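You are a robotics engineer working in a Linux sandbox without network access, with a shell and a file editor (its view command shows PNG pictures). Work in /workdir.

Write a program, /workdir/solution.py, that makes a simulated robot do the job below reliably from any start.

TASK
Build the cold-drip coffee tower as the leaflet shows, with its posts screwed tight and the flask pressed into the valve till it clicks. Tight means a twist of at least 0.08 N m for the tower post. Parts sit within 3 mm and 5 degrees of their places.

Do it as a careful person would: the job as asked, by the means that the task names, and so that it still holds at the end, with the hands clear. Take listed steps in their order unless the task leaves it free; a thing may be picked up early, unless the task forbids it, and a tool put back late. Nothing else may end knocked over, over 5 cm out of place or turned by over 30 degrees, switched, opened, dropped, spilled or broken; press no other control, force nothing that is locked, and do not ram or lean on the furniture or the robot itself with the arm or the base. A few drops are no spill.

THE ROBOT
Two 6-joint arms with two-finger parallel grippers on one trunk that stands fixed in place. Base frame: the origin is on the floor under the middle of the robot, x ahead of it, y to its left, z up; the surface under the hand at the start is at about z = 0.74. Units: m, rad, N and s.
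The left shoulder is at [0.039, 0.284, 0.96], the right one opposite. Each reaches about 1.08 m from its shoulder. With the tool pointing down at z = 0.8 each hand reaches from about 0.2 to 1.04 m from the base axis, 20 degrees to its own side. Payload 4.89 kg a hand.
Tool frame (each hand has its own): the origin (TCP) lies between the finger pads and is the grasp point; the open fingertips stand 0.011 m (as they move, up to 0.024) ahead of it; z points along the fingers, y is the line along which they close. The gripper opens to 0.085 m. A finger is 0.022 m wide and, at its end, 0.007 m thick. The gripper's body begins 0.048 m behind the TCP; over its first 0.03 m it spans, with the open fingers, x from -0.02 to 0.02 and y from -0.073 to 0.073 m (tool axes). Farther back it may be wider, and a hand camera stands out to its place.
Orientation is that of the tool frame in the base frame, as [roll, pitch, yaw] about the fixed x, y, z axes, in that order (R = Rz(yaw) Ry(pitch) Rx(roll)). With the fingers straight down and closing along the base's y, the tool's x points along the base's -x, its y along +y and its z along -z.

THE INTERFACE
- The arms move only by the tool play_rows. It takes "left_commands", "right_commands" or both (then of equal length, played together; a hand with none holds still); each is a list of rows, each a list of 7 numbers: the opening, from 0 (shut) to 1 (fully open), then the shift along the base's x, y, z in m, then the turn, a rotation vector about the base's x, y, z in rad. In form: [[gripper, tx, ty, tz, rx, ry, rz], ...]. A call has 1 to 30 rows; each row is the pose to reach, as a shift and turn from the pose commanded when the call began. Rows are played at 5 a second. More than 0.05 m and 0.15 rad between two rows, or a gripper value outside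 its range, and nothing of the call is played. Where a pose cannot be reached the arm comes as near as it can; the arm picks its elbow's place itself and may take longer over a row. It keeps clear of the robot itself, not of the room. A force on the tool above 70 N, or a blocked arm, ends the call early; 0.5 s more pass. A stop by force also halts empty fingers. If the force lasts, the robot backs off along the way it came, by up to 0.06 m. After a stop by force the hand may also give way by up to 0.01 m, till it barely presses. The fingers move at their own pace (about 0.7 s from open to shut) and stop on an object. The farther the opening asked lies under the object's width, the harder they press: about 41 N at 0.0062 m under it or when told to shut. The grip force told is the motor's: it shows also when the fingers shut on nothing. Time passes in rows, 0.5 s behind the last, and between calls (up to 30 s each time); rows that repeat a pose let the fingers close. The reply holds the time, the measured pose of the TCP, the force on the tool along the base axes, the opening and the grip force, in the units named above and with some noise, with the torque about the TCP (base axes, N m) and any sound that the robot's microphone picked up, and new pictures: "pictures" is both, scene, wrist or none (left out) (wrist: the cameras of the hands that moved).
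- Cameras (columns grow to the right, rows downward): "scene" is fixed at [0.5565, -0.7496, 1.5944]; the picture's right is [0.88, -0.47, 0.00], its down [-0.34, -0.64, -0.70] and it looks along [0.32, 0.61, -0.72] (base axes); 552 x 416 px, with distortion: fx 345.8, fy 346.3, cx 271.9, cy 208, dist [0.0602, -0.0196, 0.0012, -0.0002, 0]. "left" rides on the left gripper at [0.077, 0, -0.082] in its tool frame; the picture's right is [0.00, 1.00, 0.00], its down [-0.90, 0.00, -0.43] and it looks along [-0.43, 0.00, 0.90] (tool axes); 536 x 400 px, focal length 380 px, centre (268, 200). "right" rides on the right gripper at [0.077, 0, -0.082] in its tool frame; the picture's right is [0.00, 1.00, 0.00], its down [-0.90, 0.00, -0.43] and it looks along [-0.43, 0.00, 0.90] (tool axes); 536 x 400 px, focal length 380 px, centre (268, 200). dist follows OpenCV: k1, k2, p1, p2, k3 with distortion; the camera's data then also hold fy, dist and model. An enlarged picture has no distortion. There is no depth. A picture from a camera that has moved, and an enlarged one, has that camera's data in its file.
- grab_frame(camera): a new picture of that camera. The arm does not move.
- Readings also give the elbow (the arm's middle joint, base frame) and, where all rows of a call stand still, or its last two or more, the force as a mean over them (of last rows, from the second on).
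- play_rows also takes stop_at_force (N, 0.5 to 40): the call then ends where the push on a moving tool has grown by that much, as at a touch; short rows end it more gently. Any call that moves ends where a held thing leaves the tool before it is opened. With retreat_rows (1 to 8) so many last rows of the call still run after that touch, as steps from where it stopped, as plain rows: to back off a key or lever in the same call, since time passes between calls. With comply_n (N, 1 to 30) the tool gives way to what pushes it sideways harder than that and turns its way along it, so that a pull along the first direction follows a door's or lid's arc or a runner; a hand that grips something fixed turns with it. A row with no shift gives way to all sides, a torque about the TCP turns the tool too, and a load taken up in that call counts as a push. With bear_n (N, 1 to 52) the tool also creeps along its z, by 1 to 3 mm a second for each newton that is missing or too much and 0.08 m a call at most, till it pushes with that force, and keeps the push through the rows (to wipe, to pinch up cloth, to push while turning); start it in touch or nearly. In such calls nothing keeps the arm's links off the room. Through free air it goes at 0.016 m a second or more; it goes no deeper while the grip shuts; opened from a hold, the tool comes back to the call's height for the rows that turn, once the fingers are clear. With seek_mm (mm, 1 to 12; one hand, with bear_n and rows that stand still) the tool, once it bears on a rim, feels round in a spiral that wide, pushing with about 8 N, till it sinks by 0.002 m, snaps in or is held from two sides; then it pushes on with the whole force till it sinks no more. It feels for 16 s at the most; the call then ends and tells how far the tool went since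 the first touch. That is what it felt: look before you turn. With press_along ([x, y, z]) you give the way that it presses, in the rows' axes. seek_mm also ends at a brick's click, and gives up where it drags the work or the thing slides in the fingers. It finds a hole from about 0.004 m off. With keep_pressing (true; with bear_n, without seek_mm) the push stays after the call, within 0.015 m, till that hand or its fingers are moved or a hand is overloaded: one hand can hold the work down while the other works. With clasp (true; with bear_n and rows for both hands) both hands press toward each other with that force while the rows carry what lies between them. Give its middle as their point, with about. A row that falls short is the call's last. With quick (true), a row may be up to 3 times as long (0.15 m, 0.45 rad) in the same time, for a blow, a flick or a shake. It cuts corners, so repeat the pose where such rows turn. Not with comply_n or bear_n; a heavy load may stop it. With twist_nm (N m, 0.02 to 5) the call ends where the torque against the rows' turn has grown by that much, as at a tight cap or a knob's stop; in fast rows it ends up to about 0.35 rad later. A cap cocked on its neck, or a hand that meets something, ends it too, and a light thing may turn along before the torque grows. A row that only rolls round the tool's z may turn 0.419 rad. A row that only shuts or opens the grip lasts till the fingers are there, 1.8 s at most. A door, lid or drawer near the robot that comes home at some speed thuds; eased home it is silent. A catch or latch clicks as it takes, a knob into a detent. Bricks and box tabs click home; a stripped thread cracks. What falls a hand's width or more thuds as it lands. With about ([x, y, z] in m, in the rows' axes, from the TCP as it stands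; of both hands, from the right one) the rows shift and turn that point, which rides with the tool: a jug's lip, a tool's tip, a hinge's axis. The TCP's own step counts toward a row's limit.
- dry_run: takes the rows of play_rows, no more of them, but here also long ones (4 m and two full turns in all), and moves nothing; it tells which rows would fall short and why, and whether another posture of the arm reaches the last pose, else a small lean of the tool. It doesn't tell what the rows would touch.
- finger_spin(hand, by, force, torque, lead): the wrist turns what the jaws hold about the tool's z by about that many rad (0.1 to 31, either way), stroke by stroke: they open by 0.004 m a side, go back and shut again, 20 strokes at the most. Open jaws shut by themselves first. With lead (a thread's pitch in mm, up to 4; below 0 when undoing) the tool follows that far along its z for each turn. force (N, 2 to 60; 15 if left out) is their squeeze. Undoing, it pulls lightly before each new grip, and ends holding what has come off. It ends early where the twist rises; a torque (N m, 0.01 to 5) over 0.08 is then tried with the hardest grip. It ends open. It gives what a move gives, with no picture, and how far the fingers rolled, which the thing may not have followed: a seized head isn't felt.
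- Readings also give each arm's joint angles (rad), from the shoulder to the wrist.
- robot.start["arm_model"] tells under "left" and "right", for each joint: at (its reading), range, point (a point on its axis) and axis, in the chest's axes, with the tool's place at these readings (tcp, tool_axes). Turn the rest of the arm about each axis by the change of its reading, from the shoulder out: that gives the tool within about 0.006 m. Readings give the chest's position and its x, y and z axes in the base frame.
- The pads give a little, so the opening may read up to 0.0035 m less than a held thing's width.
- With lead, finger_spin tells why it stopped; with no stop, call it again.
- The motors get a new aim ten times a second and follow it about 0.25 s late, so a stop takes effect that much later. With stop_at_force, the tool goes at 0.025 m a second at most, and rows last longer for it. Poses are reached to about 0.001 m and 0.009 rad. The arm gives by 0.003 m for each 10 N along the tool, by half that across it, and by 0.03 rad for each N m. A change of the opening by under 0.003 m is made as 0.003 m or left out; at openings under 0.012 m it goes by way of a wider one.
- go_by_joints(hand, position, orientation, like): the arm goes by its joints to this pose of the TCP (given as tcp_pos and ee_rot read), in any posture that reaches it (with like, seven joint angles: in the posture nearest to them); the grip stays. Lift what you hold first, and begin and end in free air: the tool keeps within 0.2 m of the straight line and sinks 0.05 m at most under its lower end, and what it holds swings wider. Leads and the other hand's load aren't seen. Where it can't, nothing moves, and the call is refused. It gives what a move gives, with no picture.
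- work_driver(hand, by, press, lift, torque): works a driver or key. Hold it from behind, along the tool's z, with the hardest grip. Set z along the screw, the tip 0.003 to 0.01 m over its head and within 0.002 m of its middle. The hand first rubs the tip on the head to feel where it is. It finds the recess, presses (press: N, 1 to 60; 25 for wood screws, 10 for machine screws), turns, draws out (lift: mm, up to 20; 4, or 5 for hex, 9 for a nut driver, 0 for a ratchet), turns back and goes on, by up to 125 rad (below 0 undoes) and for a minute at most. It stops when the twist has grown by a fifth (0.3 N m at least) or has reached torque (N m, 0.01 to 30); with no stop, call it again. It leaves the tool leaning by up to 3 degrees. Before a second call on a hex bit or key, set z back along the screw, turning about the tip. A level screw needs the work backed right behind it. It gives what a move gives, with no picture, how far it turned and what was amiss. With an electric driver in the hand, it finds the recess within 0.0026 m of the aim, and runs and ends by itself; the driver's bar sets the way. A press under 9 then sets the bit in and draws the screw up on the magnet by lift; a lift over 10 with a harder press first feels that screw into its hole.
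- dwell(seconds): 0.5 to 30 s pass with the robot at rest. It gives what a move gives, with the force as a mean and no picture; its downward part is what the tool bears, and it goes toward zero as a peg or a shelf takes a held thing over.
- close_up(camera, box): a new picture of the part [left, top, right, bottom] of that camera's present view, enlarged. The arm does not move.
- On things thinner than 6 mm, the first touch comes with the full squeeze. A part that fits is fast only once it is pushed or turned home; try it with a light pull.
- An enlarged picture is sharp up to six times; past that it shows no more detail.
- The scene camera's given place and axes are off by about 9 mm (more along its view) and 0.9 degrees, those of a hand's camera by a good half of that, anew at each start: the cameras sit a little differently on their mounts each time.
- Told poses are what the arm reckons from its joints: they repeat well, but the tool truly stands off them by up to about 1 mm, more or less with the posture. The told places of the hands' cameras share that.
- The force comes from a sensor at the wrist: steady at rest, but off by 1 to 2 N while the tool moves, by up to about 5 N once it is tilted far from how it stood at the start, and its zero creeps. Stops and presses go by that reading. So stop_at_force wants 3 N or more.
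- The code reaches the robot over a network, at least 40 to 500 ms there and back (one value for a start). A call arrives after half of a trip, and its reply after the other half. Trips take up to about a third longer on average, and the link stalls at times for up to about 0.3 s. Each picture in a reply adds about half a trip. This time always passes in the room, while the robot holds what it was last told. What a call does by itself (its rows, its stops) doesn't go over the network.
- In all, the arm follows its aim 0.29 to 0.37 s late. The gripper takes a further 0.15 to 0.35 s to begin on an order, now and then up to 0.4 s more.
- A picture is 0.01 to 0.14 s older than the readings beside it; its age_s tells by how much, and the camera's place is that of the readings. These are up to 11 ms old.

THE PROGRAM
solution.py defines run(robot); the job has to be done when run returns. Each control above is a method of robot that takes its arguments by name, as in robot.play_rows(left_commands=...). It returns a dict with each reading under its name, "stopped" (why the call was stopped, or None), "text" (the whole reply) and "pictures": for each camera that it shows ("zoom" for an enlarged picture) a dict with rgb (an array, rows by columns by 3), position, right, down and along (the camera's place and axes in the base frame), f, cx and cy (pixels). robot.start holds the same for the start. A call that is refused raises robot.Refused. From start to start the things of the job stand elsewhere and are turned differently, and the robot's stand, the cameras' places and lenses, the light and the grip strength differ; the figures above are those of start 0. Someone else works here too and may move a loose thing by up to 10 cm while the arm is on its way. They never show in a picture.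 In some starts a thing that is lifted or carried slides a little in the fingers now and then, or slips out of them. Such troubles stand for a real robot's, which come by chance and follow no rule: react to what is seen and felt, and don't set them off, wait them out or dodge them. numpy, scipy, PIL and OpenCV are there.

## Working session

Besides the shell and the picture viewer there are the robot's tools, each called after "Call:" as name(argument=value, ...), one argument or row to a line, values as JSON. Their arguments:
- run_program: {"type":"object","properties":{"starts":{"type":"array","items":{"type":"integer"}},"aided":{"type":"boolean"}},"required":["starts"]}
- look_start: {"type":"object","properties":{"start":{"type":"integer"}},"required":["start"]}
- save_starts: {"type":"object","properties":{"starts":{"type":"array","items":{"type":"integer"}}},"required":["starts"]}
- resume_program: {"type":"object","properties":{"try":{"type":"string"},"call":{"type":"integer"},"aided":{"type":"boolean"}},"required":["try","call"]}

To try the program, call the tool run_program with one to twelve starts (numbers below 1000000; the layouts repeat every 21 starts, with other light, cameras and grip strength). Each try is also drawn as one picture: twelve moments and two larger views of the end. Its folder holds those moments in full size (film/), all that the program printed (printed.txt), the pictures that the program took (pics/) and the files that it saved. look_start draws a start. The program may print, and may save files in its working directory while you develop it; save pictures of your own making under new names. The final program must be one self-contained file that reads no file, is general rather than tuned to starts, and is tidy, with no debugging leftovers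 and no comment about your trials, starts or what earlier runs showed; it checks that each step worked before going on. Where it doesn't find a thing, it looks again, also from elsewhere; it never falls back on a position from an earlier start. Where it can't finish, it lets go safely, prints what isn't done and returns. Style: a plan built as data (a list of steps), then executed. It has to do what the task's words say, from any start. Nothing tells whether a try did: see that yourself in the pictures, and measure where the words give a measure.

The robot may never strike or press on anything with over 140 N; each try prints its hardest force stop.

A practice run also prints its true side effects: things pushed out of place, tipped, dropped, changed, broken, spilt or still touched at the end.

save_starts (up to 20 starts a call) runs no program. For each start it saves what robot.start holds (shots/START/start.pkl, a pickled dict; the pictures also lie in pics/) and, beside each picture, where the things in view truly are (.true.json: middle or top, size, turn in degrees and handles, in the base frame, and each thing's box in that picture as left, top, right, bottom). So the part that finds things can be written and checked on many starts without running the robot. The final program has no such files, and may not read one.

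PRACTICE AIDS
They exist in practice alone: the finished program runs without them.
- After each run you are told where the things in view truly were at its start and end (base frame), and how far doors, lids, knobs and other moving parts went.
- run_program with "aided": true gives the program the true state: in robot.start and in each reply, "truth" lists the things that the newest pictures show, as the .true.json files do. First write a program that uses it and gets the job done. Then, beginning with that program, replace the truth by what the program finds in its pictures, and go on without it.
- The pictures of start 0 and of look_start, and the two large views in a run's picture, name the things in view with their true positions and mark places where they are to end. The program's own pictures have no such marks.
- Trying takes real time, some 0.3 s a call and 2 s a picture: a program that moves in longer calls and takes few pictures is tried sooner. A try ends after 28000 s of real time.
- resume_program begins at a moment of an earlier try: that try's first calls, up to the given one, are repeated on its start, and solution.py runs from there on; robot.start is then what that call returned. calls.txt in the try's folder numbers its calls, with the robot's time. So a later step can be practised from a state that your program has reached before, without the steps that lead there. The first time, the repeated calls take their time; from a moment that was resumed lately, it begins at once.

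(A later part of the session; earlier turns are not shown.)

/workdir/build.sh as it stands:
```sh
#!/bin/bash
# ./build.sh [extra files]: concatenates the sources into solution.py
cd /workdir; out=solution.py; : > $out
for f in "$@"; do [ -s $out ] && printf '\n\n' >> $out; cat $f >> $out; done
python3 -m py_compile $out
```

```bash
cd /workdir; ls; wc -l src/*.py dev.py; cat mk.sh
```

```text
__pycache__
base_lib.py
build.sh
col.py
dev.py
ds.py
exp1.py
exp2.py
exp3.py
exp4.py
fixL0.npy
k.py
kin.py
lib.py
mk.sh
mont.py
pics
plan_test.py
prof.py
runs
shots
solution.py
src
start0
t.py
tools_list.py
v
vis0.py
  103 src/a_geometry.py
  186 src/b_robot_shape.py
  144 src/c_parts.py
  329 src/d_vision.py
  100 src/e_arm.py
  119 src/f_bench.py
  132 src/g_grips.py
  192 src/h_hands.py
  360 src/i_build.py
   47 src/j_plan.py
   91 dev.py
 1803 total
#!/bin/bash
# ./mk.sh [state.pkl] : dev build (with optional resume state).  ./mk.sh final : tidy build
cd /workdir
if [ "$1" = final ]; then ./build.sh src/*.py; sed -i '/# DEV$/d' solution.py; python3 -m py_compile solution.py; exit; fi
: > v/resume.py
[ -n "$1" ] && python3 -c "import base64,sys;print('RESUME=%r'%base64.b64encode(open('$1','rb').read()).decode())" > v/resume.py
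[ -f tweak.py ] && cat tweak.py >> v/resume.py
./build.sh src/*.py dev.py v/resume.py
```

```bash
cd /workdir; cat src/a_geometry.py src/b_robot_shape.py
```

```text
"""Builds the cold-drip coffee tower of the leaflet with two arms and their hand cameras."""
import heapq
from dataclasses import dataclass, field, replace
from functools import cache, cached_property

import cv2
import numpy as np
from scipy.ndimage import gaussian_filter1d, map_coordinates
from scipy.optimize import least_squares
from scipy.spatial.transform import Rotation, Slerp

# ---------------------------------------------------------------- frames

MM = 0.001
TABLE = 0.74
UP = np.array([0.0, 0.0, 1.0])
FINGERS_DOWN = np.diag([-1.0, 1.0, -1.0])
norm = np.linalg.norm


class Trouble(Exception):
    """A step did not go as planned."""


def turn(vector):
    return Rotation.from_rotvec(vector).as_matrix()


def turn_of(matrix):
    return Rotation.from_matrix(matrix).as_rotvec()


def yawed(angle):
    return turn(np.multiply.outer(angle, UP))


def pitched(angle):
    return turn(np.multiply.outer(angle, [0.0, -1.0, 0.0]))


def level(angle):
    return np.array([np.cos(angle), np.sin(angle), 0.0])


def bearing(vector):
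    return np.arctan2(vector[1], vector[0])


def wrapped(angle, period=2 * np.pi):
    return (angle + period / 2) % period - period / 2


def swing(start, end):
    """The smallest rotation that takes one unit vector to another."""
    axis = np.cross(start, end)
    if norm(axis) < 1e-9:
        return np.eye(3) if start @ end > 0 else turn([np.pi, 0, 0])
    return turn(axis / norm(axis) * np.arctan2(norm(axis), start @ end))


@dataclass
class Pose:
    """A place and an orientation, or a stack of them."""
    p: np.ndarray
    R: np.ndarray = field(default_factory=lambda: np.eye(3))

    def __matmul__(self, other):
        return Pose(self.p + np.einsum('...ij,...j->...i', self.R, other.p), self.R @ other.R)

    def __getitem__(self, index):
        return Pose(self.p[index], self.R[index])

    def inverse(self):
        back = np.swapaxes(self.R, -1, -2)
        return Pose(-np.einsum('...ij,...j->...i', back, self.p), back)

    def shifted(self, by):
        return Pose(self.p + by, self.R)

    def spun(self, angles):
        """Turned about its own z."""
        return self @ Pose(np.zeros(np.shape(angles) + (3,)), yawed(angles))

    def place(self, points):
        return np.asarray(points) @ np.swapaxes(self.R, -1, -2) + (self.p if self.p.ndim == 1 else self.p[:, None])

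    @property
    def axis(self):
        return self.R[..., 2]

    @property
    def yaw(self):
        return bearing(self.R[:, 0])

    @property
    def tilt(self):
        return np.arccos(np.clip(self.R[2, 2], -1, 1))


def stacked(poses):
    return Pose(np.array([pose.p for pose in poses]), np.array([pose.R for pose in poses]))


# ---------------------------------------------------------------- the robot's shape and reach

SIDES = {'left': 1.0, 'right': -1.0}
SHOULDER = np.array([0.06, -0.42, 0.96])
UPPER_ARM, FOREARM, WRIST_ASIDE, WRIST_LINK, TOOL_LENGTH = 0.425, 0.392, 0.134, 0.100, 0.242
JOINT_LOW = np.array([-2.5, -1.2, 0.30, -0.9, 0.50, -2.88])
JOINT_HIGH = np.array([2.5, 1.8, 2.62, 4.6, 2.64, 2.88])
FULL_OPENING = 0.085
CAMERA = Pose(np.array([0.077, 0.0, -0.082]), pitched(np.arcsin(0.43)) @ yawed(np.pi / 2))
LINK_RADII = np.array([0.045] * 4 + [0.041] * 8)


def shoulder(side):
    return SHOULDER * [1, -SIDES[side], 1]


def posture(side, tools):
    """Joint angles (nan where out of reach) and the middles of the spheres that make up the links."""
    mirror = np.array([1.0, -SIDES[side], 1.0])
    R = tools.R * np.outer(mirror, mirror)
    z = R[:, :, 2]
    wrist = tools.p * mirror - TOOL_LENGTH * z - SHOULDER
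    with np.errstate(invalid='ignore'):
        pan = np.arctan2(wrist[:, 1], wrist[:, 0]) - np.arcsin(WRIST_ASIDE / np.hypot(wrist[:, 0], wrist[:, 1]))
        ahead = np.stack([np.cos(pan), np.sin(pan), 0 * pan], 1)
        aside = np.cross(UP, ahead)
        pitch = np.arctan2((z * ahead).sum(1), -z[:, 2])
        link = np.cos(pitch)[:, None] * ahead + np.sin(pitch)[:, None] * UP
        knuckle = wrist - WRIST_LINK * link
        out, high = (knuckle * ahead).sum(1), knuckle[:, 2]
        bend = np.arccos((out ** 2 + high ** 2 - UPPER_ARM ** 2 - FOREARM ** 2) / (2 * UPPER_ARM * FOREARM))
        lean = np.arctan2(out, high) - np.arctan2(FOREARM * np.sin(bend), UPPER_ARM + FOREARM * np.cos(bend))
        joints = np.stack([pan, lean, bend, lean + bend + pitch, np.arccos(np.clip((z * aside).sum(1), -1, 1)),
                           np.arctan2((link * R[:, :, 1]).sum(1), -(link * R[:, :, 0]).sum(1))], 1)
    elbow = UPPER_ARM * (np.sin(lean)[:, None] * ahead + np.cos(lean)[:, None] * UP) + 0.007 * aside
    end = knuckle - 0.127 * aside
    middles = [end + share * (elbow - end) for share in (0.12, 0.26, 0.42, 0.6)]
    middles += [end + offset * aside for offset in (-0.025, 0.02, 0.07)]
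    middles += [knuckle + offset * link for offset in (-0.025, 0.015, 0.055)] + [wrist, wrist - 0.025 * z]
    return joints, (np.stack(middles, 1) + SHOULDER) * mirror


def joint_slack(joints):
    return np.nan_to_num(np.minimum(joints - JOINT_LOW, JOINT_HIGH - joints).min(1), nan=-1.0)


def fingertip(opening):
    """How far the fingertips stand ahead of the tool's origin."""
    return np.sqrt(0.05715 ** 2 - (opening / 2 - 0.0057) ** 2) - 0.0327


def hand_spheres(opening, closing=0.0):
    """Rows of x, y, z and radius in the tool's frame, with the fingers as long as they get in closing by so much."""
    half, tip = opening / 2 / MM, fingertip(opening - closing) / MM
    spheres = [(0, 0, z, 39) for z in (-135, -160, -190, -215)]
    spheres += [(0, y, z, 18) for y, z in ((0, -66), (-24, -88), (24, -88))]
    spheres += [(28 * np.cos(a), 28 * np.sin(a), -114, 10) for a in np.arange(0.4, 6.3, 0.785)]
    spheres += [(-46, y, z, 10) for y in (-10, 10) for z in (-92, -115)]
    spheres += [(80, 0, -103, 20), (55, 0, -116, 8)]
    for sign in (-1, 1):
        spheres += [(x, sign * (half + 3.5), tip - 3.5, 3.8) for x in (-7.5, 7.5)]
        spheres += [(x, sign * (half + 7), tip - back, 7) for x in (-4, 4) for back in (14, 30)]
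        spheres += [(x, sign * (half + 10), tip - 46, 9) for x in (-8, 8)]
        low, high = np.array([half + 28, tip - 52]), np.array([58 + half / 7, -68 - half / 2.2])
        for y, z in (low, (low + high) / 2, high):
            spheres += [(x, sign * y, z, 8) for x in (-7, 7)]
    return np.array(spheres, float) * MM


def depth_outside(points, drums):
    """Distance of points from the nearest of some cylinders (rows of middle, axis, radius and half length)."""
    if not len(drums):
        return np.ones(points.shape[:-1])
    flat = points.reshape(-1, 3)
    middles, axes = drums[:, :3], drums[:, 3:6]
    along = flat @ axes.T - (middles * axes).sum(1)
    squared = (flat ** 2).sum(1)[:, None] - 2 * flat @ middles.T + (middles ** 2).sum(1)
    out = np.sqrt(np.maximum(squared - along ** 2, 0)) - drums[:, 6]
    over = np.abs(along) - drums[:, 7]
    depth = np.where((out > 0) & (over > 0), np.hypot(out, over), np.maximum(out, over))
    return depth.min(1).reshape(points.shape[:-1])


@dataclass
class Space:
    """What an arm has to keep clear of, and the spheres that ride with its tool."""
    side: str
    drums: np.ndarray
    spheres: np.ndarray

    def clearance(self, tools, table=True):
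        """The smallest gap at each of the poses; -1 where the arm can't take the pose."""
        joints, links = posture(self.side, tools)
        gaps = np.full(len(joints), -1.0)
        radii = np.r_[self.spheres[:, 3], LINK_RADII]
        usable = np.flatnonzero(joint_slack(joints) > 0)
        for part in np.array_split(usable, len(usable) // 100 + 1):
            hand = tools[part].place(self.spheres[:, :3])
            points = np.concatenate([hand, links[part]], 1)
            depth = depth_outside(points, self.drums)
            if table:
                depth = np.minimum(depth, points[..., 2] - TABLE)
            own = norm(hand[:, :, None] - links[part, None, :5], axis=-1) - self.spheres[:, 3:] - LINK_RADII[:5]
            gaps[part] = np.minimum((depth - radii).min(1), own.min((1, 2), initial=1.0))
        return gaps


# ---------------------------------------------------------------- routes

ROOMY = 0.025


def straight(start, end, step=0.01):
    count = int(max(norm(end.p - start.p) / step, norm(turn_of(end.R @ start.R.T)) / 0.1)) + 2
    share = np.linspace(0, 1, count)[:, None]
    return Pose(start.p + share * (end.p - start.p), turn(share * turn_of(end.R @ start.R.T)) @ start.R)


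def find_route(space, start, goal):
    """A clear chain of tool poses. It turns about the vertical as far as it can, so that a load stays upright."""
    change = goal.R @ start.R.T
    lean = turn_of(swing(change.T @ UP, UP))
    twist = turn_of(change @ turn(lean).T)[2]
    ends = stacked([start, goal])
    joints = posture(space.side, ends)[0]
    wanted = SIDES[space.side] * np.nan_to_num(np.diff(joints[:, 5] - joints[:, 0])[0])
    twist = min(twist + 2 * np.pi * np.arange(-1, 2), key=lambda angle: abs(angle - wanted))
    sweep = 0.08 * (abs(twist) + norm(lean))
    end_gaps = space.clearance(ends)

    def poses(states):
        return Pose(states[:, :3], yawed(states[:, 3] * twist) @ turn(states[:, 3:] * lean) @ start.R)

    def is_clear(states):
        need = np.full(len(states), room)
        for end, gap in zip(ends.p, end_gaps):
            need = np.minimum(need, max(gap - 0.002, -0.004) + 0.2 * norm(states[:, :3] - end, axis=1))
        return space.clearance(poses(states)) >= need

    def between(a, b):
        count = int(max(norm(b[:3] - a[:3]) / 0.012, abs(b[3] - a[3]) * sweep / 0.008)) + 2
        return np.linspace(a, b, count)

    nodes, room = np.array([[*start.p, 0], [*goal.p, 1]]), ROOMY
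    if is_clear(between(*nodes)[1:]).all():
        return poses(between(*nodes))
    random = np.random.default_rng(0)
    extra = [[*(end + rise * UP), share] for end in ends.p for rise in (0, 0.04, 0.09, 0.15, 0.22, 0.3)
             for share in (0, 0.5, 1)]
    for spread, room in ((0.08, ROOMY), (0.2, ROOMY), (0.1, 0.012), (0.3, 0.007)):
        cloud = random.uniform([*(ends.p.min(0) - spread), -0.2], [*(ends.p.max(0) + spread), 1.2], (250, 4))
        cloud[:, 3] = cloud[:, 3].clip(0, 1)
        cloud = np.array(extra + list(cloud))
        cloud = cloud[(cloud[:, 0] > 0.42) & (cloud[:, 0] < max(0.95, *ends.p[:, 0]) + 0.001)]
        nodes = np.vstack([nodes[:2], cloud[is_clear(cloud)][:130]])
        chain = cheapest_chain(nodes * [1, 1, 1, sweep], lambda i, j: is_clear(between(nodes[i], nodes[j])[1:]).all())
        if chain:
            return poses(np.vstack([nodes[:1]] + [between(nodes[i], nodes[j])[1:] for i, j in zip(chain, chain[1:])]))
    raise Trouble('no clear way for the %s arm' % space.side)


def cheapest_chain(nodes, is_open, budget=500):
    """A* from node 0 to node 1 over all links, which are only checked when they are needed."""
    cost = norm(nodes[:, None] - nodes, axis=-1) + 0.02
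    queue, came_from = [(0.0, 0.0, 0, None)], {}
    while queue and budget:
        _, so_far, node, before = heapq.heappop(queue)
        if node in came_from:
            continue
        if before is not None:
            budget -= 1
            if not is_open(before, node):
                continue
        came_from[node] = before
        if node == 1:
            chain = [1]
            while chain[0]:
                chain.insert(0, came_from[chain[0]])
            return chain
        for other in range(len(nodes)):
            if other not in came_from:
                total = so_far + cost[node, other]
                heapq.heappush(queue, (total + 1.3 * cost[other, 1] * (other != 1), total, other, node))
    return None
```

```bash
cd /workdir; cat src/c_parts.py src/e_arm.py
```

```text
# ---------------------------------------------------------------- the parts (measures in mm, z up from the lowest point)

HOLE_CIRCLE = 74
THIRDS = np.arange(3) * 2 * np.pi / 3


@dataclass
class Solid:
    """A convex piece of a part. The drums are the cylinders that stand for it as an obstacle."""
    colour: str
    points: np.ndarray
    drums: list


def ring(radius, z, at=(0, 0), count=48):
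    angles = np.arange(count) * 2 * np.pi / count
    radius *= 1 + np.pi ** 2 / 3 / count ** 2
    return np.c_[at[0] + radius * np.cos(angles), at[1] + radius * np.sin(angles), np.full(count, z)] * MM


def turned(colour, *profile):
    """A solid of revolution from pairs of radius and height."""
    radii, heights = np.array(profile, float).T * MM
    levels = np.linspace(heights[0], heights[-1], 2 + int(np.ptp(radii) / 0.006))
    drums = [[0, 0, (low + high) / 2, *UP, np.interp(np.linspace(low, high), heights, radii).max(), (high - low) / 2]
             for low, high in zip(levels, levels[1:])]
    return Solid(colour, np.vstack([ring(*pair) for pair in profile]), drums)


def rod(radius, low, high):
    return [(radius, z) for z in np.linspace(low, high, 6)]


def hole(radius, z, at=(0, 0)):
    return Solid('hole', ring(radius, z, at, 24), [])


def box(length, width, height):
    corners = [(x, y, z) for x in (-length / 2, length / 2) for y in (-width / 2, width / 2) for z in (0, height)]
    drums = [[x * MM, y * MM, height / 2 * MM, *UP, 0.023, height / 2 * MM]
             for x in np.linspace(18 - length / 2, length / 2 - 18, round(length / 35)) for y in (-17, 17)]
    return Solid('pine', np.array(corners) * MM, drums)


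def holder(hub_radius, half_width=13.8, height=15):
    points = np.vstack([ring(half_width, z, (x, 0), 32) for x in (20, 47, HOLE_CIRCLE) for z in (0, height)])
    half = (HOLE_CIRCLE + half_width) / 2 * MM
    return [turned('wood', (hub_radius, 0), (hub_radius, height))] + [
        Solid('wood', points @ yawed(angle).T,
              [[*(level(angle) * half + UP * height / 2 * MM), *level(angle), half_width * MM, half]]) for angle in THIRDS]


def spread_out(points, spacing):
    """As few of the points as leave no gap wider than the spacing."""
    chosen, gaps = [], np.ones(len(points))
    while gaps.max() > spacing:
        chosen.append(points[gaps.argmax()])
        gaps = np.minimum(gaps, norm(points - chosen[-1], axis=1))
    return np.array(chosen)


@dataclass
class Zone:
    """Where the jaws can take a part: its width there, the fingertips' lowest height and the way out from its axis."""
    width: float
    floor: float
    out: float = 0


class Kind:
    """A kind of part. It is round, or looks the same from a number of sides."""

    def __init__(self, name, solids, *zones, sides=0):
        self.name, self.solids, self.zones, self.sides = name, solids, zones, sides
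        self.points = np.vstack([solid.points for solid in solids])
        self.drums = np.array([drum for solid in solids for drum in solid.drums])
        self.height, self.radius = self.points[:, 2].max(), norm(self.points[:, :2], axis=1).max()
        self.skin = spread_out(self.points, 0.02)
        self.middle = np.array([0, 0, self.height / 2])
        self.probes = {solid.colour: self.inner_points(solid.colour) for solid in solids if solid.colour}

    def inner_points(self, colour):
        inner = []
        for points in [solid.points for solid in self.solids if solid.colour == colour]:
            shrunk = (points - points.mean(0)) * np.clip(1 - 0.01 / (np.ptp(points, axis=0) + 1e-6), 0.2, 1)
            inner += [points.mean(0) + shrunk, points.mean(0) + shrunk / 2]
        return spread_out(np.vstack(inner), np.ptp(np.vstack(inner), axis=0).max() / 6)

    def resting(self, tilt):
        """Its pose on the table, leaning by that much."""
        return Pose((TABLE - (self.points @ pitched(tilt)[2]).min()) * UP, pitched(tilt))

    def stances(self):
        """The poses in which it may come to rest."""
        if self.sides:
            return [self.resting(0)]
        profile = np.c_[norm(self.points[:, :2], axis=1), self.points[:, 2]]
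        hull = cv2.convexHull(np.vstack([profile, profile * [-1, 1]]).round(4).astype(np.float32))[:, 0]
        sides = np.roll(hull, -1, 0) - hull
        return [self.resting(np.arctan2(abs(up), out)) for out, up in sides if up >= 0 and np.hypot(out, up) > 0.014]


BASE = Kind('base', [turned('wood', (96, 0), (96, 22.5), (95.5, 23.5), (94.5, 24))]
            + [hole(4.5, 24, HOLE_CIRCLE * level(angle)) for angle in THIRDS], sides=3)
POST = Kind('post', [turned(None, (4, 0), (4, 7.5)), turned('black', *rod(9, 7.5, 134.5)),
                     turned('black', *rod(6.5, 134.5, 269), (5.5, 270)), turned('black', (4, 270), (4, 295.5), (2.7, 297))],
            Zone(8, 273), Zone(18, 100))
CARAFE = Kind('carafe', [turned('glass', (37, 0), (37, 38), (24, 80.5)), turned('tan', (24.5, 80.5), (24.5, 97)),
                         turned(None, (24, 97), (24, 100))], Zone(49, 82))
FUNNEL = Kind('funnel', [turned('white', (20.3, 0), (20.3, 7)), turned('white', (27, 7), (27, 21), (26, 22))], Zone(54, 4))
LARGE_HOLDER = Kind('large holder', holder(36.7), Zone(27.6, 2, 48), sides=3)
SMALL_HOLDER = Kind('small holder', holder(28.6), Zone(27.6, 2, 42), sides=3)
CUP = Kind('cup', [turned(None, (20, 0), (20, 18)), turned('grounds', (24.8, 21), (24.8, 74)),
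                   turned('glass', (28, 18), (28, 98))], Zone(56, 74))
SPREADER = Kind('spreader', [turned('steel', (24, 0), (24, 3)), turned('steel', (6, 3), (6, 43), (5, 44))], Zone(12, 26))
FINIAL = Kind('finial', [turned('brass', (9, 0), (9, 18.5), (8.5, 20.7), (7.2, 22.3), (4.5, 23.2))], Zone(18, 4))
VALVE = Kind('valve', [turned('brass', (11.5, 0), (11.5, 24)), turned('brass', (19, 24), (19, 51.2), (18.2, 52))],
             Zone(38, 28))
BULB = [(43 * np.sin(angle), 61.5 - 43 * np.cos(angle)) for angle in np.linspace(0.28, 2.2, 12)]
FLASK = Kind('flask', [turned('red', (12, 0), (12, 20)), turned('glass', *BULB, (24, 102)),
                       turned('tan', (24.5, 106.5), (24.5, 122)), turned(None, (24, 122), (24, 125))], Zone(49, 104))
LID = Kind('lid', [turned('wood', (20.3, 0), (20.3, 8)), turned('wood', (26, 8), (26, 17.3), (25.1, 19.2), (23, 20))],
           Zone(52, 3))
RACK = Kind('rack', [box(170, 70, 40)], sides=2)
RACK_PLACES = np.array([(x, 0, 6) for x in (-55, 0, 55)]) * MM
FULL_RACK = Kind('rack of posts', RACK.solids + [Solid(solid.colour, solid.points + place, [])
                                                 for place in RACK_PLACES for solid in POST.solids], sides=2)
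BLOCK = Kind('block', [box(70, 70, 24), hole(12.5, 24)], sides=4)


@dataclass(eq=False)
class Thing:
    """Its state is one of loose, held, lost, built and fixed."""
    kind: Kind
    pose: Pose
    state: str = 'loose'

    @property
    def middle(self):
        return self.pose.place(self.kind.middle)

    def drums(self):
        drums = self.kind.drums
        return np.c_[self.pose.place(drums[:, :3]), drums[:, 3:6] @ self.pose.R.T, drums[:, 6:]]
# ---------------------------------------------------------------- one arm


class Slipped(Trouble):
    """The held part has left the fingers."""


class Arm:
    def __init__(self, robot, side):
        self.robot, self.side = robot, side
        self.mount, self.table_tint = CAMERA, None
        self.load = self.hold = self.hold_seen = self.way_out = None
        self.read(robot.start)
        self.opening = min(self.width, FULL_OPENING)

    def read(self, reply):
        def reading(name):
            return np.array(reply['%s_%s' % (self.side, name)], float)
        self.reply = reply
        self.pose = Pose(reading('tcp_pos'), Rotation.from_euler('xyz', reading('ee_rot')).as_matrix())
        self.force, self.torque, self.width = reading('ft_force'), reading('ft_torque'), float(reading('gripper_width'))
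        if self.load:
            self.load.pose = self.pose @ self.hold

    def call(self, control, **arguments):
        try:
            self.read(getattr(self.robot, control)(**arguments))
        except self.robot.Refused as refusal:
            raise Trouble('%s was refused: %s' % (control, refusal))
        stop = self.reply['stopped']
        if self.load and ('left the tool' in (stop or '') or self.width < self.opening + 0.002):
            raise Slipped('the %s slipped out of the fingers' % self.load.kind.name)
        return stop

    def rows(self, steps, **options):
        """Plays rows of shift and turn, and tells why they were stopped, if they were."""
        rows = np.c_[np.full(len(steps), self.opening / FULL_OPENING), steps]
        stop = self.call('play_rows', **{self.side + '_commands': rows.tolist()}, **options)
        if any('out of reach' in key for key in self.reply):
            raise Trouble('the %s arm fell short' % self.side)
        return stop

    def play(self, poses, **options):
        """Takes the tool through the poses, one a row."""
        while len(poses.p):
            steps = np.c_[poses.p - self.pose.p, turn_of(poses.R @ self.pose.R.T)][:30]
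            count = np.r_[norm(steps[:, 3:], axis=1) < 2.3, False].argmin()
            stop = self.rows(steps[:count], **options)
            if stop:
                return stop
            poses = poses[count:]
        return None

    def follow(self, path, strides):
        """Runs along a dense path by at most the given stride a row, easing in and out."""
        turns = norm(turn_of(path.R[1:] @ np.swapaxes(path.R[:-1], 1, 2)), axis=1)
        due = np.r_[0, np.cumsum(np.maximum(norm(np.diff(path.p, axis=0), axis=1) / strides, turns / 0.115) + 1e-6)]
        times = np.r_[0, np.linspace(0, due[-1], int(due[-1]) + 2), due[-1]]
        times = np.minimum((times[1:-1] + times[2:]) / 2, due[-1])
        places = np.stack([np.interp(times, due, along) for along in path.p.T], 1)
        stop = self.play(Pose(places, Slerp(due, Rotation.from_matrix(path.R))(times).as_matrix()))
        if stop:
            raise Trouble('the %s arm was stopped: %s' % (self.side, stop))

    def shift(self, goal, stride=0.015):
        self.follow(straight(self.pose, goal), stride)

    def settle(self, goal, within=0.25 * MM):
        for _ in range(3):
            if norm(goal.p - self.pose.p) < within and norm(turn_of(goal.R @ self.pose.R.T)) < 0.0025:
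                return
            self.shift(goal)

    def bring(self, pose):
        """Puts the load in this pose, or in one that is only turned about the load's axis."""
        self.settle(alike(self.load, pose) @ self.hold.inverse())
        self.settle(self.pose.shifted(pose.p - self.load.pose.p))

    def nudge(self, by):
        """A small shift, after which the force is read at rest."""
        self.rows([[*by, 0, 0, 0]] * 3)

    def feel(self, goal, force=5.0, stride=0.005):
        """Goes straight towards the goal till the tool meets that force, and tells whether it did."""
        return bool(self.play(straight(self.pose, goal, stride)[1:], stop_at_force=force))

    def set_opening(self, opening):
        self.opening = float(np.clip(opening, 0, FULL_OPENING))
        self.rows(np.zeros((2, 6)))

    def look(self):
        self.rows(np.zeros((1, 6)), pictures='wrist')
        remember(self)  # DEV
        return View(self, self.reply['pictures'][self.side])


def alike(thing, pose):
    """The pose, turned about its axis as near to the thing's own as the part's shape allows."""
    spin = Pose(pose.p, pose.R.T @ swing(thing.pose.axis, pose.axis) @ thing.pose.R).yaw
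    return pose.spun(spin - wrapped(spin, 2 * np.pi / thing.kind.sides) if thing.kind.sides else spin)
```

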